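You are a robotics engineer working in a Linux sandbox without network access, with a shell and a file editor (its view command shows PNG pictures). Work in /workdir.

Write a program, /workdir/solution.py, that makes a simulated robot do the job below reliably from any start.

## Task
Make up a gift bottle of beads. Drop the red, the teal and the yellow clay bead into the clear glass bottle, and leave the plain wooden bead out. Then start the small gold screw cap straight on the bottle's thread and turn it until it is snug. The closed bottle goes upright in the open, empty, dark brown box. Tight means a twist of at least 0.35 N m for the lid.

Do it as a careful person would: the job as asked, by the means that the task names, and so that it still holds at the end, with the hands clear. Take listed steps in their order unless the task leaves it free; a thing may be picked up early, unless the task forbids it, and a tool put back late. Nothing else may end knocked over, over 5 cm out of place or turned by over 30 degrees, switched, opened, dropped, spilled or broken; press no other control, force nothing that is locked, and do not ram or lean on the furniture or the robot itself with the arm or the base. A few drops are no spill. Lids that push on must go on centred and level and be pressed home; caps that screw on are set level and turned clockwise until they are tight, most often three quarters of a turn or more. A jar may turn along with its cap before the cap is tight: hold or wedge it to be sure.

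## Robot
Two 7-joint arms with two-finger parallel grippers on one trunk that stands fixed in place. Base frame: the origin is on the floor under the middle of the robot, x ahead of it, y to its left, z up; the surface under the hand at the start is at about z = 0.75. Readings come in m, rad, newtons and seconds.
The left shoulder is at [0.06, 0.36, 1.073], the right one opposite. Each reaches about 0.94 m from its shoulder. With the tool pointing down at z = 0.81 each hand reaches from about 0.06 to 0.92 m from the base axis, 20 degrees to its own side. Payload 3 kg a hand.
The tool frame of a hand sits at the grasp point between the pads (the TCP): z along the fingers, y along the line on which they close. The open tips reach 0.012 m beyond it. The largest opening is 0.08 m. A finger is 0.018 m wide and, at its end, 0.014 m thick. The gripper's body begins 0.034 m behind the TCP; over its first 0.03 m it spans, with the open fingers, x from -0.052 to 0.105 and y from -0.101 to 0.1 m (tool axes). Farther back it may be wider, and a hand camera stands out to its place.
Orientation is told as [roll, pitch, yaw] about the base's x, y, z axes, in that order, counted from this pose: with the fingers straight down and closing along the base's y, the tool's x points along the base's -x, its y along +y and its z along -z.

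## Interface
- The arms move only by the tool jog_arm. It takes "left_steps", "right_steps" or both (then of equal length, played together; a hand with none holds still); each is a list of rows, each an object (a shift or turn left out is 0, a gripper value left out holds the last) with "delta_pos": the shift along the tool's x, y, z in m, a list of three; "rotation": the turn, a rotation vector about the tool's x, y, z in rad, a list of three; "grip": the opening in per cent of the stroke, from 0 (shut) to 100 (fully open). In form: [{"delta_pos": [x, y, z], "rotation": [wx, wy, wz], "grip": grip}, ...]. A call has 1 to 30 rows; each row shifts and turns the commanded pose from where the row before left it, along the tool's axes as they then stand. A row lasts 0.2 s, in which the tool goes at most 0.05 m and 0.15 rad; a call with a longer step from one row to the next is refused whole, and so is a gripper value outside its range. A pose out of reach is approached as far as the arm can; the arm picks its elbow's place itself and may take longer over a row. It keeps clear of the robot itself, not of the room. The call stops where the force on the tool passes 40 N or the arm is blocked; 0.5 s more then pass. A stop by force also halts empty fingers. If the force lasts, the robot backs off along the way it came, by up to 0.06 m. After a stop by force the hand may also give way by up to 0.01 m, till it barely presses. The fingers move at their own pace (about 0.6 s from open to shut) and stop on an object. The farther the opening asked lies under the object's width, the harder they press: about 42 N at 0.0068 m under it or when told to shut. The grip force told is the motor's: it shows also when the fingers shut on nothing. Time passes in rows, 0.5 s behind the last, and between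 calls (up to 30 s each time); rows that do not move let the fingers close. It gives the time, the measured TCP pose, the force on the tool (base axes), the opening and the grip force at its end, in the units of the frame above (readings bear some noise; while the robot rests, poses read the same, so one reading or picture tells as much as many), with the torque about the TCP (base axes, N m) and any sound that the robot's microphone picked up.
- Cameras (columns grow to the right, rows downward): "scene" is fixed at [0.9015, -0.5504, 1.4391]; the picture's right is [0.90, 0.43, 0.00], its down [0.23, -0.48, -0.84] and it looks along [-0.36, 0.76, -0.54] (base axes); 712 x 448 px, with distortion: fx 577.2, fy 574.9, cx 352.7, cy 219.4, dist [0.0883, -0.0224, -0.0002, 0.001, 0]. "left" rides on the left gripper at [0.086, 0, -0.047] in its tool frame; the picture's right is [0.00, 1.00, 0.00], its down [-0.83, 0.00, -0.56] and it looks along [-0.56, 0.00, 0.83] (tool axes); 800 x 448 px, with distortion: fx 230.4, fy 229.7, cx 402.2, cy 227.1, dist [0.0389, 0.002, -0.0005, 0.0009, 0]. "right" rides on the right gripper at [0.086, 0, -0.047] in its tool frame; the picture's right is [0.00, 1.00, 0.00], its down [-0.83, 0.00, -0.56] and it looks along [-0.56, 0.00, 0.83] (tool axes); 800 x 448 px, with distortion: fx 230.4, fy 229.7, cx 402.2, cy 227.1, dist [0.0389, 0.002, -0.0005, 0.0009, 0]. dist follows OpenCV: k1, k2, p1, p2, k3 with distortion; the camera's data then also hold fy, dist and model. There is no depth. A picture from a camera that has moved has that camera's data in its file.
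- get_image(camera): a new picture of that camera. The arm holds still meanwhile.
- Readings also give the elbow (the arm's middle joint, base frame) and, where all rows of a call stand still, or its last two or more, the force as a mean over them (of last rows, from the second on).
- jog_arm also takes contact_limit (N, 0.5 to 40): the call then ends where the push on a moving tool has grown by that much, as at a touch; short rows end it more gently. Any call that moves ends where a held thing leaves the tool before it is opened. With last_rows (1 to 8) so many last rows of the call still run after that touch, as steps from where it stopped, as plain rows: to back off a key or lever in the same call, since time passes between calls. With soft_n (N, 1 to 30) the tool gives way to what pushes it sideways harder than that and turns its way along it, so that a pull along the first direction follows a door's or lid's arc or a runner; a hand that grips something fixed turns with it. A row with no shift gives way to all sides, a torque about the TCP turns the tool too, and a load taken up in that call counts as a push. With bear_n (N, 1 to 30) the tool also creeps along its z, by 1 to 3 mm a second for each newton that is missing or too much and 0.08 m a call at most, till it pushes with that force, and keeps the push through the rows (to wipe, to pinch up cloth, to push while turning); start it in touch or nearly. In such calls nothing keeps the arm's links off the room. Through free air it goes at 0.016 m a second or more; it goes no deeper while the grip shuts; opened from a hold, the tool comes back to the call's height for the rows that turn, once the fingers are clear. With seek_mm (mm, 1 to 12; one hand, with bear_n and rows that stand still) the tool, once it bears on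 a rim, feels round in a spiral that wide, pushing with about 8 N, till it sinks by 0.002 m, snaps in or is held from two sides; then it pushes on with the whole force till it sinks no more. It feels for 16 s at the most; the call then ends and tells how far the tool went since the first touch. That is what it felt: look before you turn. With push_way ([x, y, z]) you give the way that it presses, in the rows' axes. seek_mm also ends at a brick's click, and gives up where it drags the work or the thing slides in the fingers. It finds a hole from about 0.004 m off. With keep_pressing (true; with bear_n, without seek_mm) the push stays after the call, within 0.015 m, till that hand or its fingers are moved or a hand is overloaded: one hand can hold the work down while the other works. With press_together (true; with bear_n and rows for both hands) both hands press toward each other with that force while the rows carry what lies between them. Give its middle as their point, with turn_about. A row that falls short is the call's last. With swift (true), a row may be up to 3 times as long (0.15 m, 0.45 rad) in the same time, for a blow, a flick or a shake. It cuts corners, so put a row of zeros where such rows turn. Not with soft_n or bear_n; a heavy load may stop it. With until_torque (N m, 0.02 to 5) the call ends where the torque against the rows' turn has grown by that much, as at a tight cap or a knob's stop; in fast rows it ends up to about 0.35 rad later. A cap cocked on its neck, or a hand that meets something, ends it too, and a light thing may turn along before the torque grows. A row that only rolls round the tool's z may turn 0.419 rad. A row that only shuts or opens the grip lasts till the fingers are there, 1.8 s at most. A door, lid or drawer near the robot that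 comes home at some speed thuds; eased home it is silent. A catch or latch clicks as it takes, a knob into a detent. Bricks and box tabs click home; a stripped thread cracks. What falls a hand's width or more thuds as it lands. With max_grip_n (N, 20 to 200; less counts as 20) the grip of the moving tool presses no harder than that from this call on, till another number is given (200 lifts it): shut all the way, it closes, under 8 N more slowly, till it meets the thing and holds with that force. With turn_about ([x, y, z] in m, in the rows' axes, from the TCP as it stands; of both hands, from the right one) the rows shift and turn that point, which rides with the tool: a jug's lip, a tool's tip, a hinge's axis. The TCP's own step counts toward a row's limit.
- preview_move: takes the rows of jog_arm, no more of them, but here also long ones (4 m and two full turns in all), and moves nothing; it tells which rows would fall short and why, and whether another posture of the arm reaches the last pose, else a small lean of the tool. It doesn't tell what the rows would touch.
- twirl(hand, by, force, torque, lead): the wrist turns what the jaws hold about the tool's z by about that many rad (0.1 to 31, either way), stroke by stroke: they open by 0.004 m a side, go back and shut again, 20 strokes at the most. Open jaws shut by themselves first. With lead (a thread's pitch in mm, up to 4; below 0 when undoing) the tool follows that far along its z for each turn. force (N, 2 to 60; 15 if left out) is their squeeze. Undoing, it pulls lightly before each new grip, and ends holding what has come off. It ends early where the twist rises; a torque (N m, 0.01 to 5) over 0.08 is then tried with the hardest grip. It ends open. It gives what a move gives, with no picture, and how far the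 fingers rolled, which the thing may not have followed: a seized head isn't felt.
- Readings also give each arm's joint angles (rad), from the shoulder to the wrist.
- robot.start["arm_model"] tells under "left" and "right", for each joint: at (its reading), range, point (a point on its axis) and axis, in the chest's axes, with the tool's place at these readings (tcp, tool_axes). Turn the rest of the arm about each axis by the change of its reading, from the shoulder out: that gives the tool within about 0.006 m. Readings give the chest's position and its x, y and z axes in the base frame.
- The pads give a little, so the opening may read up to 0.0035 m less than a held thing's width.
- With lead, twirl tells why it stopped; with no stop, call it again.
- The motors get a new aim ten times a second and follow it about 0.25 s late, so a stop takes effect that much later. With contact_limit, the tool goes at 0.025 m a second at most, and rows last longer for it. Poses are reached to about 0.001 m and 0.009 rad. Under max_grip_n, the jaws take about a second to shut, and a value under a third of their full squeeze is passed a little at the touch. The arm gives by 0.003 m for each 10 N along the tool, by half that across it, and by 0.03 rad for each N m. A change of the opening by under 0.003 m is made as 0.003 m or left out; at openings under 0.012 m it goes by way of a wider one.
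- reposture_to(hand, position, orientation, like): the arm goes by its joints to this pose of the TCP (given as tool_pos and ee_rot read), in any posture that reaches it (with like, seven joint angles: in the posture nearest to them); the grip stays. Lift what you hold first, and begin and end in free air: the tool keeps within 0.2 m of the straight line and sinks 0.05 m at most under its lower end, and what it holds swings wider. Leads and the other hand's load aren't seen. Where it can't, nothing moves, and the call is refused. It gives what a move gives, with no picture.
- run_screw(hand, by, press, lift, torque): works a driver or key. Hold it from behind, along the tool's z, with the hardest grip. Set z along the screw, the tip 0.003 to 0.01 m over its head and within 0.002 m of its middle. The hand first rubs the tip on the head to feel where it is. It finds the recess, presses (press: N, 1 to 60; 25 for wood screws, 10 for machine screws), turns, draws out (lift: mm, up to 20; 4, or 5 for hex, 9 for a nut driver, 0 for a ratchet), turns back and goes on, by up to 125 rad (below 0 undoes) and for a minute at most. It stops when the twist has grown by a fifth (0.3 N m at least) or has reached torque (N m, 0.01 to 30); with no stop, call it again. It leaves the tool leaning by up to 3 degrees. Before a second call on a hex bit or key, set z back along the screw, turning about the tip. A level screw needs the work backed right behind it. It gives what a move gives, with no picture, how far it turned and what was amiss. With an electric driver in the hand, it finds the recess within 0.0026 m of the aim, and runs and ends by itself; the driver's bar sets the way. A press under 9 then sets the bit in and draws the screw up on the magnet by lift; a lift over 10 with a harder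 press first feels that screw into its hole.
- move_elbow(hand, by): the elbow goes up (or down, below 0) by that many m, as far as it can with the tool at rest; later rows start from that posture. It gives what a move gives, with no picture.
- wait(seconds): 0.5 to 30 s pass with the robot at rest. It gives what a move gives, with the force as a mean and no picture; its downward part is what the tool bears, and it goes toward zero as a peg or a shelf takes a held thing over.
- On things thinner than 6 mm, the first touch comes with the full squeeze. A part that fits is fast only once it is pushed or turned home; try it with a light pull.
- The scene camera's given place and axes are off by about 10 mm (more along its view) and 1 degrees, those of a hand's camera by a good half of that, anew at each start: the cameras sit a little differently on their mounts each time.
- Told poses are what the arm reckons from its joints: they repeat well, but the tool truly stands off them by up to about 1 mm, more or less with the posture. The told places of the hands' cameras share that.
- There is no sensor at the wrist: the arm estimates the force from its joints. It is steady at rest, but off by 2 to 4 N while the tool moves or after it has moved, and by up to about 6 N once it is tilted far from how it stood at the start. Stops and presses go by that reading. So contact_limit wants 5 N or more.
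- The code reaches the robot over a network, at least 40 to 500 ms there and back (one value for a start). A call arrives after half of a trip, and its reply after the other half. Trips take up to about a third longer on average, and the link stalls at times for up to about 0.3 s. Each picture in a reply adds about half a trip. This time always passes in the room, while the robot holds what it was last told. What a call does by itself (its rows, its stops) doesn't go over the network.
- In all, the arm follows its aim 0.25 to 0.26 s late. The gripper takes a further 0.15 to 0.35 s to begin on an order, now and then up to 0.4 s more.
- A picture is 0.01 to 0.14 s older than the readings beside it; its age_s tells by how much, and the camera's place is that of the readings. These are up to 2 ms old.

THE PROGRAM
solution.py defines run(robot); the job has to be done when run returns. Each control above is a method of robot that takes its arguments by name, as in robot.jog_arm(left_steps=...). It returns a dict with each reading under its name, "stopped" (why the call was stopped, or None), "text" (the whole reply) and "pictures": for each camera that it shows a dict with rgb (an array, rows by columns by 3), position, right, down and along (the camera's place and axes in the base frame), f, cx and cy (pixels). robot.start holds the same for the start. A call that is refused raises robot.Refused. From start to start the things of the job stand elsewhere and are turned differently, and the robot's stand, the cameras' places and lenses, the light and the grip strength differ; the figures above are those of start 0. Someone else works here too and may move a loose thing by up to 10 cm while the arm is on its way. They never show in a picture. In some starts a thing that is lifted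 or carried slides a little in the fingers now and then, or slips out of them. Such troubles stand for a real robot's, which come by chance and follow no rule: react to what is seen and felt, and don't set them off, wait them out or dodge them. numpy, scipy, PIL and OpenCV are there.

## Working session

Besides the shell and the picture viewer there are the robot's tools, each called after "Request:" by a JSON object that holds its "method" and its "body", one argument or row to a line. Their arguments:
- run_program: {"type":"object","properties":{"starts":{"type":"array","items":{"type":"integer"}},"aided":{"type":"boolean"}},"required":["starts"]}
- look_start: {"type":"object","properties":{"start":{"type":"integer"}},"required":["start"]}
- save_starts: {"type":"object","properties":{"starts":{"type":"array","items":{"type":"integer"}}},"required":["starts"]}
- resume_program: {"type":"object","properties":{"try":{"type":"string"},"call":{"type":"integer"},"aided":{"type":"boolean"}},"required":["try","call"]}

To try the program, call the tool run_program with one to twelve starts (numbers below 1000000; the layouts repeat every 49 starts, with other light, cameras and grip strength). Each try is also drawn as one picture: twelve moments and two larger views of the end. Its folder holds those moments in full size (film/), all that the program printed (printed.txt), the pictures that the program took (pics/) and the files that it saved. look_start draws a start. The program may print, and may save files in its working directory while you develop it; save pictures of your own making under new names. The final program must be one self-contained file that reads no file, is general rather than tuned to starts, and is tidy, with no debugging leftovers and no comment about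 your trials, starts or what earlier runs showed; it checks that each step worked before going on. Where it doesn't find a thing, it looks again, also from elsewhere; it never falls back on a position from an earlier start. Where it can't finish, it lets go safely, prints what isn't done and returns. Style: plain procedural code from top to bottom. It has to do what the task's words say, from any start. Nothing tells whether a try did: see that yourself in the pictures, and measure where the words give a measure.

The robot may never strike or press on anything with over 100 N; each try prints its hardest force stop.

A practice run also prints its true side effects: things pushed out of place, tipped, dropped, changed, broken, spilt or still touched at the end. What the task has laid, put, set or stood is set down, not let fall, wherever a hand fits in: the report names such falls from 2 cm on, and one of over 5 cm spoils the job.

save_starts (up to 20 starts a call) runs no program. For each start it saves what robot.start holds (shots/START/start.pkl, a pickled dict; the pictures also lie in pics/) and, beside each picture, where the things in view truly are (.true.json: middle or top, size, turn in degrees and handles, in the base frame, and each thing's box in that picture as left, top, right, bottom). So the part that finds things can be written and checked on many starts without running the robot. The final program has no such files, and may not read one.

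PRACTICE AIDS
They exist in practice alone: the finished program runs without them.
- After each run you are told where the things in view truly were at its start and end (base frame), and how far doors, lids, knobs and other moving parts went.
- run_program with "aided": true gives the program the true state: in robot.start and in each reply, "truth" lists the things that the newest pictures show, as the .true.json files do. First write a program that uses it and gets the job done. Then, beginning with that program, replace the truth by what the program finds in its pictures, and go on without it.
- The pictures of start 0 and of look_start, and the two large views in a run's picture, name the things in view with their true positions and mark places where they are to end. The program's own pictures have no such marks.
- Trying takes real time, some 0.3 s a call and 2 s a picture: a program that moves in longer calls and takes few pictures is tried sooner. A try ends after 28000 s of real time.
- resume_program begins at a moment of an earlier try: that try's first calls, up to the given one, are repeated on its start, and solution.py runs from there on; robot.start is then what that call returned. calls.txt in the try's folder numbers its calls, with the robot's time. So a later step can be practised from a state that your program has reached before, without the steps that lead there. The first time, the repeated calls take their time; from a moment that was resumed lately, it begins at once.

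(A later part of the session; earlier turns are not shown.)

```bash
cd /workdir && sed -n 420,840p dev/src.py
```

```text
    """The outline of a bottle that lies with its foot toward yaw is bluer within than without."""
    foot, side = np.r_[heading(yaw), 0], np.r_[heading(yaw + np.pi / 2), 0]
    ray = view["eye"] - grid.mean((0, 1))
    wider = np.hypot(1, ray @ side / ray[2])
    score = 0
    for along, across, angle in ((0.064, 0.008, 0), (0.064, 0.024, 0), (0.05, 0.033, 1.57),
                                 (0.015, 0.033, 1.57), (-0.018, 0.033, 1.57),
                                 (-0.031, 0.029, 2.2), (-0.04, 0.022, 2.2)):
        for axes in (np.array([foot, side]), np.array([foot, -side])):
            step = contrast(view, grid + [along, across * wider] @ axes, width * heading(angle) @ axes)
            score = score - np.tanh(step[..., 2] / 0.15)
    return score / 14


def find_fallen_bottle(view, low, high):
    """Tries the bottle's outline on the three best patches of glass colour."""
    grid = plane(low, high, 0.003, TABLE + 0.033)
    tone = sample(view, grid)
    glass = likeness(tone, GLASS) * (tone[..., 0] > -0.5) * (room_at(grid) > 0)
    glass, fits = ring_mean(glass, 0, 0.028, 0.003), []
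    for _ in range(3):
        point, share = peak(view, grid, glass)
        glass[np.linalg.norm(grid - point, axis=2) < 0.08] = 0
        found, score = fit_outline(view, glass_match, point, 0, [
            (0.036, 0.003, np.pi, 37, 0.007), (0.006, 0.001, 0.12, 9, 0.004)])
        fits.append((found, min(2 * share, 1) * score))
    return max(fits, key=lambda fit: fit[1])


def find(view, name, near=None, size=0.14):
    """The best match for that thing, as (x, y, z, yaw), and how good it is."""
    low, high = ZONE if near is None else (near[:2] - size, near[:2] + size)
    if name in BEADS:
        return find_bead(view, low, high, BEADS[name])
    finders = {"bottle": find_bottle, "closed bottle": find_closed_bottle, "box": find_box,
               "fallen bottle": find_fallen_bottle, "cap": find_cap, "upturned cap": find_upturned_cap}
    return finders[name](view, low, high)


def spot(view, name):
    """Looks for a thing at its known place, then round about; notes where it is."""
    for size, least in ((0.016, 0.8 * SURE[name]), (0.14, SURE[name])):
        found, score = find(view, name, place[name], size)
        if score > least:
            moved = np.linalg.norm(found[:2] - place[name][:2])  #D
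            place[name] = found[[0, 1, 3]]
            note("see", name, place[name], "s %.2f d %.1f" % (score, moved * 1e3), true_of(name))  #D
            return True
    note("MISS", name, "%.2f" % score)  #D
    return False


def survey_views(robot, hand, shift=0.0):
    park(robot, other(hand))
    open_to(robot, hand, 0.08)
    for x, y, z, yaw in SURVEY:
        if travel(robot, hand, np.array([x + shift, y * SIDE[hand], z, yaw * SIDE[hand], 0])):
            yield take_view(robot, hand)


def agreeing(views, name):
    """The largest group of sightings at one place, each as (view, ray in the camera, find)."""
    sightings = [(view, *find(view, name)) for view in views]
    sightings = [one for one in sightings if one[2] > SURE[name]]
    groups = [[b for b in sightings if np.linalg.norm(a[1][:2] - b[1][:2]) < 0.03] for a in sightings]
    group = max(groups, key=lambda group: sum(one[2] for one in group), default=[])
    return [(view, (found[:3] - view["eye"]) @ view["axes"], found) for view, found, _ in group]


def landing(view, ray, found):
    """Where a sighting's ray meets the thing's height, and the weight that this deserves."""
    way = view["axes"] @ ray
    length = np.linalg.norm(way)
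    point = view["eye"] + way * (found[2] - view["eye"][2]) / way[2]
    return point[:2], (way[2] / length) ** 2 / (0.002 * length)


def position(track):
    points, weights = map(np.array, zip(*[landing(*one) for one in track]))
    return np.r_[np.average(points, 0, weights ** 2), track[weights.argmax()][2][3]]


def mount_misfit(offsets, views, tracks):
    for view in views:
        set_mount(view, offsets[:6] if view["hand"] == "left" else offsets[6:])
    misfit = [offsets / np.tile([0.005] * 3 + [0.01] * 3, 2)]
    for track in tracks.values():
        means = []
        for hand in SIDE:
            landings = [landing(*one) for one in track if one[0]["hand"] == hand]
            if landings:
                points, weights = map(np.array, zip(*landings))
                means.append(np.average(points, 0, weights ** 2))
                misfit.append(((points - means[-1]) * weights[:, None]).ravel())
        if len(means) == 2:
            misfit.append((means[0] - means[1]) / 0.0013)
    return np.concatenate(misfit)


def map_table(views):
    """Finds the table's front edge and whatever lies on it besides the things of the job."""
    grid = plane(ZONE[0] - 0.06, ZONE[1] + 0.06, CELL, TABLE + 0.006)
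    layers = []
    for view in views:
        if "bottle" in place:
            blank_bottle(view, place["bottle"][:2], TABLE)
        layers.append(np.where(steepness(view, grid)[..., None] > 0.5, sample(view, grid), np.nan))
    tone = np.nanmedian(layers, 0)
    floor = np.nanmedian(tone[:80, :, 1], 1) > 0.1
    table["edge"] = grid[np.flatnonzero(floor).max(initial=0), 0, 0]
    tone = np.nan_to_num(tone).astype(np.float32)
    tone[grid[..., 0] < table["edge"] + 0.012] = 0
    ground = (cv2.medianBlur(np.clip(128 + 100 * tone, 0, 255).astype(np.uint8), 61) - 128.0) / 100
    busy = np.linalg.norm((cv2.GaussianBlur(tone, (0, 0), 1) - ground) / [0.4, 0.07, 0.08], axis=2) > 1.3
    for name in place:
        busy &= distance_to(name, grid) > (0.02 if name in ("box", "cap") else 0.01)
    busy = cv2.morphologyEx(busy.astype(np.uint8), cv2.MORPH_OPEN, np.ones((5, 5), np.uint8))
    table["room"] = cv2.distanceTransform(1 - busy, cv2.DIST_L2, 5) * CELL
    cv2.imwrite("map.png", np.vstack([np.clip(128 + 150 * tone, 0, 255), np.dstack([np.clip(table["room"] * 4000, 0, 255)] * 3)]).astype("u1"))  #D


def survey(robot):
    """Finds all things, and how the cameras sit from how their pictures agree on them."""
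    views = []
    for shift in (0.0, 0.05):
        for hand in SIDE:
            views += survey_views(robot, hand, shift)
        tracks = {name: agreeing(views, name) for name in ("bottle", "cap", "box", *BEADS)}
        offsets = least_squares(mount_misfit, np.r_[mount["left"], mount["right"]], loss="soft_l1",
                                x_scale=0.005, args=(views, tracks)).x
        mount.update(left=offsets[:6], right=offsets[6:])
        misfit = mount_misfit(offsets, views, tracks)  #D
        note("survey", {n[:4]: len(t) for n, t in tracks.items()}, (offsets * 1e3).round(1), "rms %.2f" % misfit.std())  #D
        for view in views:
            set_mount(view, mount[view["hand"]])
        if all(len(track) > 1 for track in tracks.values()):
            break
    place.update({name: position(track) for name, track in tracks.items() if track})
    map_table(views)
    note("edge", float(table["edge"]))  #D


def search(robot, name):
    """Looks over the whole table for a thing; tells its name, or what it is called if upset."""
    place.pop(name, None)
    views = []
    for shift, least in ((0.0, 2), (0.05, 1)):
        for hand in SIDE:
            views += survey_views(robot, hand, shift)
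        for form in filter(None, (name, UPSET.get(name))):
            track = agreeing(views, form)
            if len(track) >= least:
                place[form] = position(track)
                note("found", form, place[form], len(track), true_of(form))  #D
                return form
    raise RuntimeError(f"the {name} is nowhere to be seen")


# ---------------------------------------------------------------- planning

def shoulder(hand):
    return np.array([0.06, 0.36 * SIDE[hand], 1.073])


def distance_from(hand, xy):
    return np.linalg.norm(xy[..., :2] - shoulder(hand)[:2], axis=-1)


def bearing(hand, xy):
    return np.arctan2(xy[1] - shoulder(hand)[1], xy[0] - shoulder(hand)[0])


def in_reach(hand, goal):
    """Whether the wrist stays well within the arm's length, and its last joint within its range."""
    fingers = tool_axes(*goal[3:])[:, 2]
    flange = goal[:3] - 0.21 * fingers - shoulder(hand)
    stretch = np.hypot(flange @ fingers, np.linalg.norm(np.cross(flange, fingers)) - 0.088)
    return stretch < 0.7 and -1.8 < (bearing(hand, goal) - goal[3]) * SIDE[hand] < 3.35


def distance_to(name, points):
    """How far points lie beside a thing on the table."""
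    along, offset = heading(place[name][2]), points[..., :2] - place[name][:2]
    beyond = np.abs(offset @ np.array([along, [-along[1], along[0]]]).T) - SHAPE[name][:2]
    return np.linalg.norm(np.maximum(beyond, 0), axis=-1) - SHAPE[name][2]


def room_at(points):
    cells = np.round((points[..., :2] - (ZONE[0] - 0.06)) / CELL).astype(int)
    cells = np.clip(cells, 0, np.array(table["room"].shape) - 1)
    return table["room"][cells[..., 0], cells[..., 1]]


def hand_points(gap, yaw, lean):
    """Points on the fingers, the gripper's body and the wrist, from the TCP in the base's axes."""
    fingers = [(x, side * (gap / 2 + y), z) for side in (1, -1) for x in (-0.009, 0.009)
               for y, z in ((0, 0.012), (0.014, 0.012), (0.017, 0), (0.024, -0.017))]
    body = [(x, y, z) for x in np.linspace(-0.052, 0.105, 9) for y in np.linspace(-0.1, 0.1, 11)
            for z in (-0.034, -0.09)]
    wrist = [point + [0, 0, z] for point in 0.052 * spokes(8) for z in (-0.13, -0.17, -0.21, -0.25)]
    return np.array(fingers + body + wrist) @ tool_axes(yaw, lean).T


def crowding(points, ignore):
    """0 where the points keep well clear of all things, 1 or more where they touch one."""
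    height = points[..., 2] - TABLE
    gaps = [(np.maximum(room_at(points), height - 0.008), 0.015, 1),
            (np.maximum(table["edge"] + 0.39 - points[..., 0], height - 0.25), 0.02, 2)]
    for name in place.keys() - set(ignore):
        gap = np.maximum(distance_to(name, points), height - SHAPE[name][3])
        gaps.append((gap, 0.025, 6) if "bottle" in name else (gap, 0.015, 2))
    return sum(weight * np.maximum(1 - gap.min(-1) / margin, 0) ** 2 for gap, margin, weight in gaps)


def poses_over(hand, xy, z):
    """For each yaw, the pose at that point which leans least and is still in reach."""
    for turn in np.arange(-4, 9.1, 0.25) * np.pi / 8:
        yaw = bearing(hand, xy) - SIDE[hand] * turn
        for lean in np.arange(0, 0.61, 0.05) * np.sign(np.cos(turn)):
            goal = np.array([xy[0], xy[1], z + 0.005 * abs(lean), yaw, lean])
            if in_reach(hand, goal) and in_reach(hand, at_height(goal, HOVER)):
                yield goal
                break


def grasp_cost(hand, goal, name):
    points = goal[:3] + hand_points(GRASP[name][1], *goal[3:])
    too_low = points[16:, 2].min() < TABLE + 0.012
    return (crowding(points, [name]) + 20 * too_low + 3 * abs(goal[4])
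            + 0.08 * abs(goal[3] - bearing(hand, goal)) + 2 * distance_from(hand, goal))


def plan_grasp(name, hands=tuple(SIDE)):
    choices = [(hand, goal) for hand in hands
               for goal in poses_over(hand, place[name], TABLE + GRASP[name][0])]
    if not choices:
        raise RuntimeError(f"the {name} is out of reach")
    return min(choices, key=lambda choice: grasp_cost(*choice, name))


def level_pose(hand, xy, z, way):
    """A hand that lies level with its camera up, the fingers pointing that way."""
    return np.r_[xy[:2], z, way + np.pi * SIDE[hand], 0.03 - np.pi / 2]


def plan_hold(hand, xy, ignore=("bottle", "cap", *BEADS)):
    """The level pose round a bottle's body that has most room on its way in, and its crowding."""
    choices = []
    for swing in (0.8, 0.68, 0.92, 0.55, 1.05):
        way = bearing(hand, xy) - swing * SIDE[hand]
        goal = level_pose(hand, xy[:2] - 0.002 * heading(way), TABLE + 0.0535, way)
        points = goal[:3] + hand_points(0.08, *goal[3:])
        points = np.vstack([points, points + np.r_[0.03 * heading(goal[3]), 0]])
        choices.append((crowding(points, ignore), goal))
        if choices[-1][0] == 0:
            break
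    return min(choices, key=lambda choice: choice[0])


def free_ground(name, points):
    """How much room that thing would have round it at each of these points."""
    gaps = [room_at(points)] + [distance_to(rest, points) for rest in place if rest != name]
    return np.min(gaps, 0) - SHAPE[name][2]


def way_is_free(name, xy):
    return free_ground(name, np.linspace(place[name][:2], xy[:2], 60)).min() > 0.004


def spot_cost(name, xy):
    """How poor a place is for the bottle or the cap: too far for a hand, or too near other things."""
    stretch = max(distance_from(hand, xy) for hand in (SIDE if name == "bottle" else ["left"]))
    cost = (max(stretch - 0.755, 0) / 0.015) ** 2
    for rest in (["cap", *BEADS] if name == "bottle" else ["bottle"]):
        if rest in place:
            wanted = 0.135 if rest in BEADS else 0.16
            cost += (max(wanted - np.linalg.norm(place[rest][:2] - xy), 0) / 0.025) ** 2
    return cost + (2 * plan_hold("right", xy)[0] if name == "bottle" else 0)


def free_spots(name, hands):
    """Places for that thing which these hands reach, with a cost for tight room or a near edge."""
    low, high = (table["edge"] + 0.055, -0.22), (table["edge"] + 0.25, 0.125)
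    points = plane(low, high, 0.015, 0)[..., :2].reshape(-1, 2)
    return [(xy, 20 * max(0.03 - room, 0) + 5 * max(table["edge"] + 0.15 - xy[0], 0))
            for xy, room in zip(points, free_ground(name, points))
            if room > 0.012 and all(distance_from(hand, xy) < 0.755 for hand in hands)]


def cheapest(choices):
    if not choices:
        raise RuntimeError("there is no room left on the table")
    return min(choices, key=lambda choice: choice[0])[1]


def better_spot(name):
    """A free place that is clearly better than the one where the thing stands, or None."""
    staying = spot_cost(name, place[name][:2]) - 1
    if staying <= 0:
        return None
    return cheapest([(staying, None)] + [
        (cost + spot_cost(name, xy) + 0.5 * np.linalg.norm(xy - place[name][:2])
         + 0.6 * (not way_is_free(name, xy)), xy) for xy, cost in free_spots(name, ["left"])])


# ---------------------------------------------------------------- handling

def look_from(robot, hand, goal, name):
    """Looks for a thing from above its place, then from higher up and from the sides."""
    for ahead, up in ((0, 0), (0, 0.08), (-0.08, 0.08), (0.06, 0.08)):
        above = at_height(goal, HOVER + up) + np.r_[ahead * heading(goal[3]), 0, 0, 0]
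        if up == 0 or in_reach(hand, above):
            travel(robot, hand, above)
            if spot(take_view(robot, hand), name):
                return True
    return False


def still_there(robot, hand, name):
    """A last look at a thing from where the hand stands."""
    before = place[name]
    return spot(take_view(robot, hand), name) and np.linalg.norm(place[name][:2] - before[:2]) < 0.006


def come_over(robot, hand, goal, name):
    """Brings an empty hand over a thing; tells whether the thing is where it was thought to be."""
    park(robot, other(hand))
    open_to(robot, hand, GRASP.get(name, (0, 0.08))[1])
    before = place[name]
    if not look_from(robot, hand, goal, name):
        recover(robot, name)
        return False
    return np.linalg.norm(place[name][:2] - before[:2]) < 0.008


def grasp(robot, hand, goal, name):
    """Comes down on a thing and grips it; where that fails, opens and goes up again."""
    if reach(robot, hand, at_height(goal, HOVER)) and feel(robot, hand, goal) < 0.004:
        shut(robot, hand, GRASP[name][3])
        note("grasp", name, hand, goal, "gap", state[hand + "_finger_gap"], "F", state[hand + "_grasp_force"])  #D
        if holds(hand, name):
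            held[hand] = (name, goal)
            return True
    note("GRASP FAILED", name, pose(hand), state["stopped"])  #D
    release(robot, hand, GRASP[name][1])
    return False


def release(robot, hand, gap):
    open_to(robot, hand, gap)
    here = pose(hand)
    move(robot, hand, at_height(here, max(here[2], HOVER)), pace=0.02)


def set_down(robot, hand, goal):
    """Lowers what the hand holds till it stands, and lets go."""
    if hand in held:
        feel(robot, hand, at_height(goal, goal[2] - 0.003), limit=6)
        note("set down", goal, pose(hand), state["stopped"])  #D
    release(robot, hand, min(state[hand + "_finger_gap"] + 0.02, 0.08))


def put_back(robot, hand):
    """Returns what a hand still holds to where it was taken, and leaves the hand open and clear."""
    if hand not in held:
        release(robot, hand, max(state[hand + "_finger_gap"], 0.052))
        return
    taken = held[hand][1]
    height = HOVER if taken[2] < RIM - 0.05 else max(pose(hand)[2], taken[2] + HIGH_LIFT)
    move(robot, hand, at_height(pose(hand), height), pace=0.015)
    reach(robot, hand, at_height(taken, height), pace=0.015)
    set_down(robot, hand, taken)


def leave_bottle(robot, hand):
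    """Opens a hand if it lies level, draws it back and sets it upright again."""
    here = pose(hand)
    if here[4] < -1:
        open_to(robot, hand, 0.08)
        back = here + np.r_[0.035 * heading(here[3]), 0.003, 0, 0]
        move(robot, hand, back, pace=0.01)
        move(robot, hand, at_height(back + np.r_[0.06 * heading(here[3]), 0, 0, 0], 1.0), pace=0.03)
        park(robot, hand)


def make_room(robot, name):
    """Moves the bottle or the cap to where both can be worked on, if it doesn't stand there."""
    for _ in range(TRIES):
        xy = better_spot(name)
        if xy is None:
            return
        hand, goal = plan_grasp(name)
        if not come_over(robot, hand, goal, name):
            continue
        goal[:2] = place[name][:2]
        there = np.r_[xy, goal[2:]]
        lift = goal[2] + (LOW_LIFT if way_is_free(name, xy) else HIGH_LIFT)
        note("shift", name, "to", xy, "lift", lift - goal[2])  #D
        if not grasp(robot, hand, goal, name):
            continue
        if move(robot, hand, at_height(goal, lift), pace=0.01):
            reach(robot, hand, at_height(there, lift), pace=0.015)
        there[:2] = place[name][:2] = pose(hand)[:2]
        set_down(robot, hand, there)
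        come_over(robot, hand, there, name)


# ---------------------------------------------------------------- mishaps

def take_upset(robot, hand, goal, name):
    park(robot, other(hand))
    open_to(robot, hand, GRASP[name][1])
    return travel(robot, hand, at_height(goal, HOVER)) and grasp(robot, hand, goal, name)


def stand_up(robot):
    """Takes a fallen bottle by its middle, tips the hand level and sets the bottle on its foot."""
    name = "fallen bottle"
    choices = [(hand, np.r_[place[name][:2], TABLE + GRASP[name][0], place[name][2] + turn, 0])
               for hand in SIDE for turn in (0, 2 * np.pi, -2 * np.pi)]
    choices = [(grasp_cost(*choice, name), choice) for choice in choices if in_reach(*choice)]
```

```bash
cd /workdir && sed -n 840,1250p dev/src.py
```

```text
    choices = [(grasp_cost(*choice, name), choice) for choice in choices if in_reach(*choice)]
    if not choices:
        raise RuntimeError("the bottle has fallen over out of reach")
    hand, goal = cheapest(choices)
    if not take_upset(robot, hand, goal, name):
        return
    del place[name]
    xy = cheapest([(cost + spot_cost("bottle", xy) + 5 * plan_hold(hand, xy, [])[0], xy)
                   for xy, cost in free_spots("bottle", SIDE)])
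    goal = plan_hold(hand, xy, [])[1]
    note("stand at", goal)  #D
    if (travel(robot, hand, np.r_[xy, HOVER, goal[3] / 4, 0], pace=0.02)
            and reach(robot, hand, at_height(goal, HOVER)) and reach(robot, hand, at_height(goal, 0.84))):
        feel(robot, hand, goal, limit=6)
        note("stood", pose(hand), state["stopped"])  #D
    open_to(robot, hand, 0.08)
    leave_bottle(robot, hand)


def roll(robot, hand, angle):
    return jog(robot, hand, [{"rotation": [0, 0, angle / 6]}] * 6)


def slide(robot, hand, length):
    return jog(robot, hand, [{"delta_pos": [0, 0, length / 8]}] * 8, contact_limit=10)


def face_other(robot, hand, back):
    """Lays a hand level over the middle of the table, so that it points at the other one."""
    quarter = SIDE[hand] * np.pi / 2
    goal = np.array([table["edge"] + 0.14, back * SIDE[hand], 1.02, quarter, -np.pi / 2])
    aside = np.r_[goal[0], 0.2 * SIDE[hand], goal[2:]]
    return (travel(robot, hand, np.r_[aside[:3], quarter / 4, 0], pace=0.03)
            and reach(robot, hand, aside) and reach(robot, hand, goal))


def hand_over(robot, giver, taker):
    """The taker grips the cap from the other side, with its fingers across the giver's."""
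    roll(robot, taker, SIDE[taker] * np.pi / 2)
    note("facing", state["left_tool_pos"], state["right_tool_pos"], state["left_joint angles"], state["right_joint angles"])  #D
    if giver in held and slide(robot, taker, 0.06):
        shut(robot, taker)
    note("handed", state["left_tool_pos"], state["right_tool_pos"], state[taker + "_finger_gap"], state[taker + "_ft_force"], state["stopped"])  #D
    if holds(taker, "cap"):
        held[taker] = ("cap", plan_grasp("cap", [taker])[1])
    open_to(robot, giver if taker in held else taker, 0.06)
    slide(robot, giver, -0.06)
    roll(robot, taker, -SIDE[taker] * np.pi / 2)


def turn_over(robot):
    """Passes an upturned cap from one hand to the other, which sets it down right way up."""
    giver, goal = plan_grasp("upturned cap")
    taker = other(giver)
    if not take_upset(robot, giver, goal, "upturned cap"):
        return
    del place["upturned cap"]
    xy = cheapest([(cost + spot_cost("cap", xy), xy) for xy, cost in free_spots("cap", SIDE)])
    place["cap"] = np.r_[xy, 0]
    open_to(robot, taker, 0.06)
    if face_other(robot, giver, 0) and giver in held and face_other(robot, taker, 0.075):
        hand_over(robot, giver, taker)
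    for hand in SIDE:
        park(robot, hand)
    for hand in list(held):
        reach(robot, hand, np.r_[held[hand][1][:2], HOVER, pose(hand)[3] / 4, 0])
        put_back(robot, hand)


def recover(robot, name):
    """Finds a thing that isn't where it was, and sets it right if it has fallen over."""
    for attempt in range(TRIES):
        form = search(robot, name)
        if form == name:
            break
        (stand_up if form == "fallen bottle" else turn_over)(robot)
        place.pop(form, None)
    else:
        raise RuntimeError(f"the {name} couldn't be set upright")
    if attempt and name == "bottle":
        for bead in BEADS:
            if bead not in place and not is_inside(robot, bead):
                search(robot, bead)


# ---------------------------------------------------------------- the beads

def shows_inside(view, name):
    """Whether the bead's colour, paled by the glass, shows at the foot of the bottle."""
    grid = patch(place["bottle"], 0.034, 0.001, TABLE + 0.014)
    _, red, blue = cv2.split(np.nan_to_num(sample(view, grid)))
    tint = red + 0.3 * blue               # about 0 for bare glass and its highlights
    like = {"red bead": tint > 0.13, "teal bead": (tint < -0.15) & (blue > 0.35),
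            "yellow bead": (tint < -0.08) & (blue < 0.3)}[name]
    share = ring_mean(like.astype(np.float32), 0, 0.006, 0.001)[distance_to("bottle", grid) < -0.006].max()
    note("inside", name, "%.2f" % share)  #D
    return share > 0.4


def drop_in(robot, hand, name):
    """Carries a gripped bead over the bottle's mouth and lets it go; tells whether it got there."""
    taken = held[hand][1]
    offset = tool_axes(*taken[3:]).T @ [0, 0, TABLE + 0.008 - taken[2]]
    for _ in range(4):
        goal = min(poses_over(hand, place["bottle"], RIM + 0.015), default=None,
                   key=lambda goal: 10 * abs(goal[4]) + abs(goal[3]))
        if goal is None:
            return False
        travel(robot, hand, at_height(goal, HOVER), pace=0.03)
        if hand not in held or not look_from(robot, hand, goal, "bottle"):
            return False
        if np.linalg.norm(place["bottle"][:2] - goal[:2]) < 0.008:
            goal[:2] = place["bottle"][:2] - (tool_axes(*goal[3:]) @ offset)[:2]
            if (reach(robot, hand, at_height(goal, HOVER)) and feel(robot, hand, goal) < 0.003
                    and hand in held and still_there(robot, hand, "bottle")):
                release(robot, hand, GRASP[name][1])
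                return True
    return False


def is_inside(robot, name):
    """Looks into the bottle from up to three sides."""
    hand = min(SIDE, key=lambda hand: np.linalg.norm(pose(hand)[:2] - place["bottle"][:2]))
    for yaw in (0, 1, -1):
        goal = min(poses_over(hand, place["bottle"], HOVER), default=None,
                   key=lambda goal: abs(goal[3] - yaw))
        if goal is not None and travel(robot, hand, goal):
            view = take_view(robot, hand)
            if spot(view, "bottle") and shows_inside(view, name):
                return True
    return False


def add_bead(robot, name):
    for _ in range(TRIES):
        make_room(robot, "bottle")
        hand, goal = plan_grasp(name)
        seen = come_over(robot, hand, goal, name)
        if distance_to("bottle", place[name]) > 0:
            goal[:2] = place[name][:2]
            if not seen or not grasp(robot, hand, goal, name):
                continue
            if not drop_in(robot, hand, name):
                put_back(robot, hand)
                come_over(robot, *plan_grasp("bottle"), "bottle")
        if is_inside(robot, name):
            del place[name]
            return
    raise RuntimeError(f"the {name} didn't get into the bottle")


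def fill_bottle(robot):
    """Adds each bead that lies on the table."""
    for name in list(BEADS) * 2:
        if name in place:
            add_bead(robot, name)


# ---------------------------------------------------------------- the cap

def hold_bottle(robot):
    """Takes the bottle's body in the right hand, from the side, so that it can't turn."""
    goal = plan_hold("right", place["bottle"][:2])[1]
    back = goal + np.r_[0.03 * heading(goal[3]), 0, 0, 0]
    open_to(robot, "right", 0.08)
    move(robot, "right", at_height(pose("right"), 1.0))
    if not (reach(robot, "right", at_height(back, 0.97)) and reach(robot, "right", at_height(back, 0.86))
            and still_there(robot, "right", "bottle")
            and feel(robot, "right", back) < 0.004 and feel(robot, "right", goal) < 0.004):
        note("HOLD FAILED", pose("right"), goal, state["stopped"])  #D
        return False
    shut(robot, "right")
    note("hold", goal, pose("right"), state["right_finger_gap"], state["right_grasp_force"])  #D
    return abs(state["right_finger_gap"] - 0.065) < 0.004


def take_cap(robot):
    """Centres the cap with a first grip, then takes it with a second one across that."""
    upright = [goal for goal in poses_over("left", place["cap"], TABLE + GRASP["cap"][0]) if goal[4] == 0]
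    pairs = list(zip(upright, upright[16:]))
    if not pairs:
        return False
    second, first = min(pairs, key=lambda pair: sum(grasp_cost("left", goal, "cap") for goal in pair))
    if not come_over(robot, "left", first, "cap"):
        return False
    first[:2] = second[:2] = place["cap"][:2]
    if not grasp(robot, "left", first, "cap"):
        return False
    second[:2] = pose("left")[:2]
    release(robot, "left", GRASP["cap"][1])
    return grasp(robot, "left", second, "cap")


def turn_cap(robot):
    """Turns three quarters clockwise, pressing lightly; tells whether the twist rose on the way."""
    for _ in range(2):
        last_yaw["left"] = pose("left")[3] - 1.2
        if not jog(robot, "left", [{"rotation": [0, 0, 0.1]}] * 24, bear_n=8, until_torque=0.25):
            note("turn", pose("left"), state["left_ft_force"], twist(), state["left_finger_gap"], state["stopped"])  #D
            return True
    return False


def twist():
    """The twist on the cap as the hands feel it; the resting hand feels it better."""
    return 0.3 * state["left_ft_torque"][2] - 0.7 * state["right_ft_torque"][2]


def regrip(robot, goal):
    open_to(robot, "left", 0.052)
    move(robot, "left", at_height(pose("left"), goal[2] + 0.004))
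    reach(robot, "left", at_height(goal, goal[2] + 0.004))
    reach(robot, "left", goal)
    shut(robot, "left")


def tighten(robot):
    """Turns in small steps up to the twist aimed at and lets go; tells whether the cap is tight."""
    before, twists, most = twist(), [0, 0], 0
    for step in range(24):
        jog(robot, "left", [{"rotation": [0, 0, 0.04]}, {}, {}])
        twists.append(twist() - before)
        most = max(most, np.mean(twists[-3:]))
        if most > TWIST or (step > 6 and np.mean(twists[-3:]) < 0.1):
            break
    loaded = twist()
    open_to(robot, "left", 0.052)
    note("tighten", np.round(twists[2:], 2), "shed %.2f" % (loaded - twist()), pose("left")[2])  #D
    return (most + loaded - twist()) / 2 > TIGHT


def set_cap_on(robot):
    """Lowers the held cap till it sinks over the neck; tells the pose for turning it, or None."""
    xy = place["bottle"][:2]
    above = np.r_[xy, HOVER, pose("right")[3] + 1.9, 0]
    travel(robot, "left", above, pace=0.03)
    if "left" not in held or not look_from(robot, "left", above, "bottle"):
        return None
    goal = np.r_[place["bottle"][:2], RIM + 0.0035, bearing("left", xy) + 1.6, 0]
    if not reach(robot, "left", at_height(goal, HOVER)):
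        return None
    feel(robot, "left", goal, limit=6)
    note("touch", pose("left"), state["stopped"], state["left_finger_gap"])  #D
    if "left" not in held:
        return None
    touch = pose("left")[2]
    if touch > RIM + 0.0115:
        jog(robot, "left", [{}] * 3, bear_n=10, seek_mm=4)
        note("seek", pose("left"), (pose("left")[2] - touch) * 1e3, state["stopped"], state["left_ft_force"])  #D
        if pose("left")[2] > max(touch - 0.004, RIM + 0.0115):
            return None
    goal[:2] = (goal[:2] + pose("left")[:2]) / 2
    return goal


def unscrew(robot, goal):
    regrip(robot, goal - [0, 0, 0, 2, 0])
    last_yaw["left"] = pose("left")[3]
    state.update(robot.twirl(hand="left", by=-8, force=40, torque=1, lead=-4))
    note("unscrewed", pose("left"), state["left_finger_gap"], state["stopped"], state["text"][-100:])  #D


def screw_on(robot):
    """Turns the cap tight on the held bottle; one that is tight too soon is cocked and comes off."""
    goal = set_cap_on(robot)
    if goal is None or "left" not in held:
        return False
    gripped, turned = held["left"], 0
    for _ in range(6):
        risen = turn_cap(robot)
        turned += goal[3] - pose("left")[3]
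        regrip(robot, goal)
        if risen and tighten(robot):
            note("turned", turned)  #D
            if turned > LEAST_TURN:
                return True
            break
        if risen:
            turned += goal[3] - pose("left")[3]
            regrip(robot, goal)
    unscrew(robot, goal)
    if holds("left", "cap"):
        held["left"] = gripped
    return False


def close_bottle(robot):
    for _ in range(TRIES):
        fill_bottle(robot)
        make_room(robot, "bottle")
        make_room(robot, "cap")
        hand, goal = plan_grasp("bottle", ["right"])
        if not come_over(robot, hand, goal, "bottle") or place.keys() & BEADS or not take_cap(robot):
            continue
        taken = held["left"][1]
        travel(robot, "left", at_height(taken, HOVER), pace=0.03)
        x, y = place["bottle"][:2]
        aside = np.array([max(x, table["edge"] + 0.17), y + 0.2, HOVER, 0, 0])
        travel(robot, "left", aside, pace=0.03)
        closed = "left" in held and hold_bottle(robot) and screw_on(robot)
        put_back(robot, "left")
        travel(robot, "left", aside)
        leave_bottle(robot, "right")
        if closed:
            del place["cap"]
            place["closed bottle"] = place.pop("bottle")
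            return
    raise RuntimeError("the cap didn't go on tight")


# ---------------------------------------------------------------- the box

def box_is_under(robot, hand, foot):
    """Whether the near part of the box's rim shows in its place, round the bottle."""
    view = take_view(robot, hand)
    blank_bottle(view, pose(hand)[:2], foot)
    found, score = fit_outline(view, box_match, np.r_[place["box"][:2], TABLE + 0.029],
                               place["box"][2], [(0.008, 0.0005, 0, 1, 0.003)])
    note("box under", (found[:2] - place["box"][:2]) * 1e3, score)  #D
    return score > 0.2 and np.linalg.norm(found[:2] - place["box"][:2]) < 0.007


def lower_into_box(robot, hand, there):
    """Lowers the bottle; where its foot meets the rim, tries a little to either side."""
    lift = there[2] + HIGH_LIFT
    for shift in (0, 0.003, -0.003, 0.006, -0.006):
        goal = there + np.r_[shift * heading(place["box"][2] + np.pi / 2), 0, 0, 0]
        if not (move(robot, hand, at_height(pose(hand), lift), pace=0.01)
                and reach(robot, hand, at_height(goal, lift), pace=0.02)
                and hand in held and (shift or box_is_under(robot, hand, TABLE + HIGH_LIFT))):
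            return False
        feel(robot, hand, at_height(goal, there[2] - 0.002), limit=6)
        note("box down", shift, pose(hand) - goal, state["stopped"])  #D
        if pose(hand)[2] < there[2] + 0.014:
            release(robot, hand, 0.066)
            return True
    return False


def is_boxed(robot, hand, there):
    """Whether the cap shows at its full height over the middle of the box."""
    name = "closed bottle"
    return (look_from(robot, hand, np.r_[place[name][:2], there[2:]], name)
            and distance_to("box", place[name]) == 0 and box_is_under(robot, hand, TABLE))


def plan_boxing(name):
    """A hand and its pose over the box, with the fingers closing across the box's width."""
    choices = [(5 * abs(goal[4]) + 0.1 * abs(goal[3]) + abs(np.sin(goal[3] - place["box"][2]))
                + 2 * distance_from(hand, goal), (hand, goal))
               for hand in SIDE for goal in poses_over(hand, place["box"], TABLE + GRASP[name][0])
               if in_reach(hand, np.r_[place[name][:2], goal[2:]])]
    if not choices:
        raise RuntimeError("the box is out of reach")
    return cheapest(choices)


def box_bottle(robot):
    name = "closed bottle"
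    for _ in range(TRIES):
        hand, there = plan_boxing(name)
        goal = np.r_[place[name][:2], there[2:]]
        if not come_over(robot, hand, there, "box") or not come_over(robot, hand, goal, name):
            continue
        there[:2], goal[:2] = place["box"][:2], place[name][:2]
        if not grasp(robot, hand, goal, name):
            continue
        if lower_into_box(robot, hand, there):
            place[name][:2] = pose(hand)[:2]
        else:
            put_back(robot, hand)
        if is_boxed(robot, hand, there):
            return
    raise RuntimeError("the bottle didn't get into the box")


# ---------------------------------------------------------------- the job

def clear_hands(robot):
    """Sets down what is held and parks the hands; one that steadies the bottle lets go last."""
    for hand in sorted(SIDE, key=lambda hand: -pose(hand)[4]):
        if hand in held or pose(hand)[4] > -1:
            put_back(robot, hand)
        leave_bottle(robot, hand)
        park(robot, hand)


def run(robot):
    warnings.filterwarnings("ignore", "All-NaN slice")
    robot = Recorder(robot)  #D
    state.update(robot.start)
    undone = ["beads into the bottle", "cap on tight", "bottle into the box"]
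    try:
        survey(robot)
        for name in ("box", "cap", *BEADS, "bottle"):
            if name not in place:
                recover(robot, name)
        fill_bottle(robot)
        undone.pop(0)
        close_bottle(robot)
        undone.pop(0)
        box_bottle(robot)
        print("done")
    except (RuntimeError, robot.Refused) as trouble:
        print(f"stopped, because {trouble}; not done: {', '.join(undone)}")
    finally:  #D
        pickle.dump(LOG, open("log.pkl", "wb"))  #D
        pickle.dump(robot.replies, open("replies.pkl", "wb"))  #D
    clear_hands(robot)
```

```bash
cd /workdir && python dev/build.py && python - <<'E'
import ast
ast.parse(open('solution.py').read()); print('ok')
E
cat dev/build.py; cat dev/s.sh; cat dev/t10.py
```

```text
ok
import sys,re
# build.py | build.py final | build.py RUN CALL | build.py drv FILE
s=open('dev/src.py').read()
a=sys.argv[1:]
if a==['final']:
    s=''.join(l for l in s.splitlines(True) if not l.rstrip().endswith('#D')).replace('#F ','')
elif a and a[0]=='drv':
    s+='\n'+open(a[1]).read()
elif a:
    s=s.replace('RESUME = None','RESUME = (%r, %s)'%(a[0],a[1]))
open('solution.py','w').write(s); compile(s,'solution.py','exec')
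#!/bin/bash
for r in "$@"; do echo "== $r"; grep -E "STOP|SHORT|FAILED|LOST|MISS|found|seek|tighten|stood|handed|d [1-9][0-9]+\.|box down 0\.|box down -|inside .* 0\.[0-6]" $r/notes.txt | sed -E 's/stopped in row ([0-9]+) \((left|right) hand\): (.{22}).*/stop\1:\3/; s/, / /g; s/tighten \[.* ([0-9.]+ [0-9.]+)\]/tighten ..\1/' | cut -c1-130; done
import pickle,sys,glob,re,numpy as np
for run in sys.argv[1:]:
    try: R=pickle.load(open(run+'/replies.pkl','rb'))
    except Exception: continue
    N=open(run+'/notes.txt').read().splitlines()
    T=[x for x in N if re.match(r'\s*\d+ #\d+ (touch|seek)',x)]; E=[x for x in N if ' tighten ' in x]
    if not T or not E: continue
    i=int(re.search(r'#(\d+)',T[-1])[1]); j=int(re.search(r'#(\d+)',E[-1])[1])
    def rel(k):
        d={t['name']:t for t in R[k][1]['truth']}
        return d['lid']['yaw']-d['gift bottle']['yaw'] if 'lid' in d and 'gift bottle' in d else None
    try: a=[rel(k) for k in range(i,j+1)]
    except KeyError: print([t for t in R[i][1]['truth'] if t['name']=='lid']); break
    if a[0] is None or a[-1] is None: print(run,'unseen'); continue
    tw=eval(re.search(r'tighten (\[.*?\])',E[-1])[1]); n=len(tw)
    print('%-13s'%run[5:],'total %d'%((a[0]-a[-1])%360),'before last tighten',(a[0]-a[-n-2])%360 if a[-n-2] is not None else None,'peak',(a[0]-a[-2])%360,'steps',n,'twist',tw[-1],re.search(r'shed \S+',E[-1])[0],'grip %.0f'%R[j-1][1]['left_grasp_force'])
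```

Request:
{"method": "run_program", "body": {
  "starts": [110,115,120,124,149,167],
  "aided": true
}}

```text
start 110: the program ran to its end; ended at 364 s after 220 calls; force stops 0; side effects: none; picture: runs/037_start110/film.png
truly, at the start (base frame, m): clay bead middle [0.722, -0.104, 0.758], turned -142.0 degrees; gift bottle middle [0.603, -0.137, 0.814], turned -105.0 degrees; clay bead middle [0.713, -0.406, 0.758], turned 40.0 degrees; clay bead middle [0.691, -0.527, 0.758], turned 138.0 degrees; kraft gift box inside top [0.677, 0.274, 0.752], turned 128.0 degrees; wood bead middle [0.59, -0.38, 0.758], turned 0.0 degrees
truly, at the end (base frame, m): clay bead middle [0.675, 0.258, 0.764], turned 57.0 degrees; gift bottle middle [0.675, 0.276, 0.816], turned -102.0 degrees; clay bead middle [0.69, 0.279, 0.766], turned 135.0 degrees; clay bead middle [0.674, 0.293, 0.766], turned -159.0 degrees; kraft gift box inside top [0.677, 0.274, 0.752], turned 128.0 degrees; lid middle [0.675, 0.276, 0.875], turned 157.0 degrees; wood bead middle [0.59, -0.38, 0.758], turned 0.0 degrees; kraft gift box middle [0.677, 0.274, 0.765], turned 128.0 degrees
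truly, parts that move: paint shaker power switch turns from -7 (shut) to 7 (open) degrees: -7 at the start, -7 to -7 on the way, -7 at the end; roller embosser folder turns from 0 (shut) to 110 (open) degrees: -0 at the start, -0 to -0 on the way, -0 at the end; roller embosser plate slides from 0 (shut) to 250 (open) mm: 0 at the start, 0 to 0 on the way, 0 at the end; roller embosser roller bearing slides from 0 (shut) to 5 (open) mm: -0 at the start, -0 to -0 on the way, -0 at the end; roller embosser roller turns from 0 (shut) to 360 (open) degrees: -0 at the start, -0 to -0 on the way, -0 at the end; resin lamp start button slides from 0 (shut) to 2 (open) mm: -0 at the start, -0 to -0 on the way, -0 at the end
done

start 115: the program ran to its end; ended at 418 s after 240 calls; force stops 0; side effects: none; picture: runs/037_start115/film.png
truly, at the start (base frame, m): clay bead middle [0.583, -0.155, 0.758], turned -101.0 degrees; gift bottle middle [0.714, -0.111, 0.814], turned -164.0 degrees; clay bead middle [0.528, -0.307, 0.758], turned -142.0 degrees; clay bead middle [0.767, -0.222, 0.758], turned 111.0 degrees; kraft gift box inside top [0.557, 0.225, 0.752], turned 121.0 degrees; wood bead middle [0.59, -0.28, 0.758], turned 0.0 degrees; lid middle [0.67, 0.1, 0.758], turned 0.0 degrees; kraft gift box middle [0.557, 0.225, 0.765], turned 121.0 degrees
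truly, at the end (base frame, m): clay bead middle [0.557, 0.208, 0.764], turned -121.0 degrees; gift bottle middle [0.558, 0.227, 0.816], turned -164.0 degrees; clay bead middle [0.542, 0.219, 0.766], turned 46.0 degrees; clay bead middle [0.567, 0.228, 0.764], turned -86.0 degrees; kraft gift box inside top [0.557, 0.225, 0.752], turned 121.0 degrees; lid middle [0.558, 0.227, 0.875], turned -173.0 degrees; wood bead middle [0.59, -0.28, 0.758], turned 0.0 degrees; kraft gift box middle [0.557, 0.225, 0.765], turned 121.0 degrees
truly, parts that move: roller embosser plate slides from 0 (shut) to 250 (open) mm: 0 at the start, 0 to 0 on the way, 0 at the end; roller embosser folder turns from 0 (shut) to 110 (open) degrees: -0 at the start, -0 to -0 on the way, -0 at the end
done

start 120: the program ran to its end; ended at 394 s after 210 calls; force stops 0; side effects: none; picture: runs/037_start120/film.png
truly, at the start (base frame, m): clay bead middle [0.706, -0.11, 0.758], turned -178.0 degrees; gift bottle middle [0.785, -0.2, 0.814], turned 141.0 degrees; clay bead middle [0.782, -0.063, 0.758], turned 36.0 degrees; clay bead middle [0.614, -0.298, 0.758], turned -155.0 degrees; kraft gift box inside top [0.729, 0.38, 0.752], turned -111.0 degrees; wood bead middle [0.64, -0.38, 0.758], turned 0.0 degrees
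truly, at the end (base frame, m): clay bead middle [0.712, 0.383, 0.764], turned -107.0 degrees; gift bottle middle [0.729, 0.377, 0.816], turned 140.0 degrees; clay bead middle [0.742, 0.391, 0.766], turned 115.0 degrees; clay bead middle [0.744, 0.37, 0.764], turned 103.0 degrees; kraft gift box inside top [0.729, 0.38, 0.752], turned -111.0 degrees; lid middle [0.729, 0.377, 0.875], turned -72.0 degrees; wood bead middle [0.64, -0.38, 0.758], turned 0.0 degrees; kraft gift box middle [0.729, 0.38, 0.765], turned -111.0 degrees
done

start 124: the program ran to its end; ended at 353 s after 229 calls; force stops 0; side effects: none; picture: runs/037_start124/film.png
truly, at the start (base frame, m): clay bead middle [0.752, 0.114, 0.758], turned -19.0 degrees; gift bottle middle [0.785, -0.041, 0.814], turned -48.0 degrees; clay bead middle [0.572, -0.099, 0.758], turned 28.0 degrees; clay bead middle [0.782, -0.298, 0.758], turned 122.0 degrees; kraft gift box inside top [0.733, 0.347, 0.752], turned 118.0 degrees; wood bead middle [0.64, -0.33, 0.758], turned 0.0 degrees
truly, at the end (base frame, m): clay bead middle [0.741, 0.359, 0.764], turned -17.0 degrees; gift bottle middle [0.733, 0.347, 0.816], turned -51.0 degrees; clay bead middle [0.749, 0.339, 0.766], turned -55.0 degrees; clay bead middle [0.731, 0.329, 0.766], turned -28.0 degrees; kraft gift box inside top [0.733, 0.347, 0.752], turned 118.0 degrees; lid middle [0.733, 0.347, 0.875], turned -153.0 degrees; wood bead middle [0.64, -0.33, 0.758], turned 0.0 degrees; kraft gift box middle [0.733, 0.347, 0.765], turned 118.0 degrees
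truly, parts that move: glue gun base power switch turns from -7 (shut) to 7 (open) degrees: -7 at the start, -7 to -7 on the way, -7 at the end; roller embosser plate slides from 0 (shut) to 250 (open) mm: 0 at the start, 0 to 0 on the way, 0 at the end; resin lamp start button slides from 0 (shut) to 2 (open) mm: -0 at the start, -0 to -0 on the way, -0 at the end
done

start 149: the program ran to its end; ended at 403 s after 256 calls; force stops 0; side effects: none; picture: runs/037_start149/film.png
truly, at the start (base frame, m): clay bead middle [0.615, 0.094, 0.758], turned 103.0 degrees; gift bottle middle [0.667, -0.119, 0.814], turned 89.0 degrees; clay bead middle [0.612, -0.326, 0.758], turned -175.0 degrees; clay bead middle [0.778, -0.078, 0.758], turned 99.0 degrees; kraft gift box inside top [0.71, 0.248, 0.752], turned -62.0 degrees; kraft gift box middle [0.71, 0.248, 0.765], turned -62.0 degrees; wood bead middle [0.64, -0.38, 0.758], turned 0.0 degrees
truly, at the end (base frame, m): clay bead middle [0.706, 0.264, 0.764], turned 125.0 degrees; gift bottle middle [0.71, 0.25, 0.816], turned 94.0 degrees; clay bead middle [0.705, 0.239, 0.764], turned -167.0 degrees; clay bead middle [0.724, 0.238, 0.766], turned 83.0 degrees; kraft gift box inside top [0.71, 0.248, 0.752], turned -62.0 degrees; lid middle [0.71, 0.25, 0.875], turned 175.0 degrees; wood bead middle [0.64, -0.38, 0.758], turned 0.0 degrees
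truly, parts that move: resin lamp start button slides from 0 (shut) to 2 (open) mm: -0 at the start, -0 to -0 on the way, -0 at the end
done

start 167: the program ran to its end; ended at 361 s after 215 calls; force stops 0; side effects: none; picture: runs/037_start167/film.png
truly, at the start (base frame, m): clay bead middle [0.8, 0.016, 0.758], turned 105.0 degrees; gift bottle middle [0.601, -0.085, 0.814], turned 124.0 degrees; clay bead middle [0.544, -0.236, 0.758], turned 54.0 degrees; clay bead middle [0.756, -0.144, 0.758], turned -137.0 degrees; kraft gift box inside top [0.691, 0.187, 0.752], turned -91.0 degrees; wood bead middle [0.59, -0.38, 0.758], turned 0.0 degrees; kraft gift box middle [0.691, 0.187, 0.765], turned -91.0 degrees; lid middle [0.67, 0.0, 0.758], turned 0.0 degrees
truly, at the end (base frame, m): clay bead middle [0.69, 0.186, 0.766], turned -143.0 degrees; gift bottle middle [0.692, 0.188, 0.816], turned 124.0 degrees; clay bead middle [0.711, 0.189, 0.764], turned -34.0 degrees; clay bead middle [0.674, 0.192, 0.777], turned -132.0 degrees; kraft gift box inside top [0.691, 0.187, 0.752], turned -91.0 degrees; wood bead middle [0.59, -0.38, 0.758], turned 0.0 degrees; lid middle [0.692, 0.188, 0.875], turned -69.0 degrees
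truly, parts that move: paint shaker power switch turns from -7 (shut) to 7 (open) degrees: -7 at the start, -7 to -7 on the way, -7 at the end; glue gun base power switch turns from -7 (shut) to 7 (open) degrees: -7 at the start, -7 to -7 on the way, -7 at the end; glue gun trigger slides from 0 (shut) to 14 (open) mm: -0 at the start, -0 to -0 on the way, -0 at the end; resin lamp start button slides from 0 (shut) to 2 (open) mm: -0 at the start, -0 to -0 on the way, -0 at the end
done
```

```bash
cd /workdir && bash dev/s.sh runs/037_start* && python dev/t10.py runs/037_start*; grep -h "tighten\|turned" runs/037_start*/notes.txt | cut -c1-200
```

```text
== runs/037_start110
 232 #138 seek [0.6046 -0.1356 0.8855 0.8591 -0.009] -7.0 stop3:it sank and bears agai
 303 #178 tighten ..0.53 0.47 shed 0.53 0.8814
 328 #196 see closed bottle [0.6126 -0.1449 0.0] s 0.86 d 10.5 err [2.6 -1.9]
== runs/037_start115
 308 #179 tighten [-0.0 -0.03 -0.02 -0.01 -0.02 -0.01 0.0 -0.03] shed 0.04 0.8817
 360 #206 tighten ..0.56 0.63 shed 0.73 0.8819
== runs/037_start120
 336 #176 tighten ..0.55 0.84 shed 0.98 0.8815
== runs/037_start124
 303 #194 tighten ..0.5 0.52 shed 0.50 0.8808
== runs/037_start149
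  65 #42 MISS bottle 0.17
  68 #46 see bottle [0.7459 -0.1654 0.0] s 0.61 d 92.2 err [-1.1 0.6]
 230 #154 STOP left stop6:the held thing left th
 230 #154 LOST cap [0.7192 -0.0017 0.9303 -0.403 -0.002]
 319 #202 seek [0.6241 -0.1307 0.8833 0.886 -0.002] -9.6 stop3:it sank and bears agai
 352 #219 tighten ..0.57 0.66 shed 0.54 0.8814
== runs/037_start167
 275 #163 seek [0.5661 0.1119 0.8832 1.1451 0.011] -9.4 stop3:it sank and bears agai
 309 #179 tighten ..0.56 0.66 shed 0.67 0.8813
037_start110  total 327 before last tighten 312.0 peak 328.0 steps 24 twist 0.47 shed 0.53 grip 30
037_start115  total 271 before last tighten 251.0 peak 271.0 steps 13 twist 0.63 shed 0.73 grip 32
037_start120  total 270 before last tighten 253.0 peak 270.0 steps 9 twist 0.84 shed 0.98 grip 40
037_start124  total 268 before last tighten 257.0 peak 268.0 steps 24 twist 0.52 shed 0.50 grip 27
037_start149  total 262 before last tighten 249.0 peak 263.0 steps 7 twist 0.66 shed 0.54 grip 41
037_start167  total 267 before last tighten 258.0 peak 267.0 steps 5 twist 0.66 shed 0.67 grip 26
 303 #178 tighten [0.38, 0.44, 0.37, 0.24, 0.22, 0.27, 0.41, 0.23, 0.32, 0.42, 0.5, 0.46, 0.32, 0.23, 0.22, 0.17, 0.08, 0.25, 0.34, 0.53, 0.53, 0.53, 0.53, 0.47] shed 0.53 0.8814
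 303 #178 turned 5.4425
 308 #179 tighten [-0.0, -0.03, -0.02, -0.01, -0.02, -0.01, 0.0, -0.03] shed 0.04 0.8817
 360 #206 tighten [0.18, 0.22, 0.25, 0.28, 0.38, 0.38, 0.43, 0.48, 0.5, 0.52, 0.56, 0.56, 0.63] shed 0.73 0.8819
 360 #206 turned 4.3687
 336 #176 tighten [0.34, 0.36, 0.44, 0.46, 0.5, 0.55, 0.54, 0.55, 0.84] shed 0.98 0.8815
 336 #176 turned 4.4068
 303 #194 tighten [0.42, 0.37, 0.4, 0.43, 0.46, 0.32, 0.2, 0.31, 0.49, 0.64, 0.47, 0.52, 0.46, 0.49, 0.52, 0.48, 0.44, 0.27, 0.28, 0.22, 0.28, 0.24, 0.5, 0.52] shed 0.50 0.8808
 303 #194 turned 4.457
 352 #219 tighten [0.32, 0.38, 0.47, 0.45, 0.55, 0.57, 0.66] shed 0.54 0.8814
 352 #219 turned 4.3337
 309 #179 tighten [0.44, 0.54, 0.58, 0.56, 0.66] shed 0.67 0.8813
 309 #179 turned 4.4885
```

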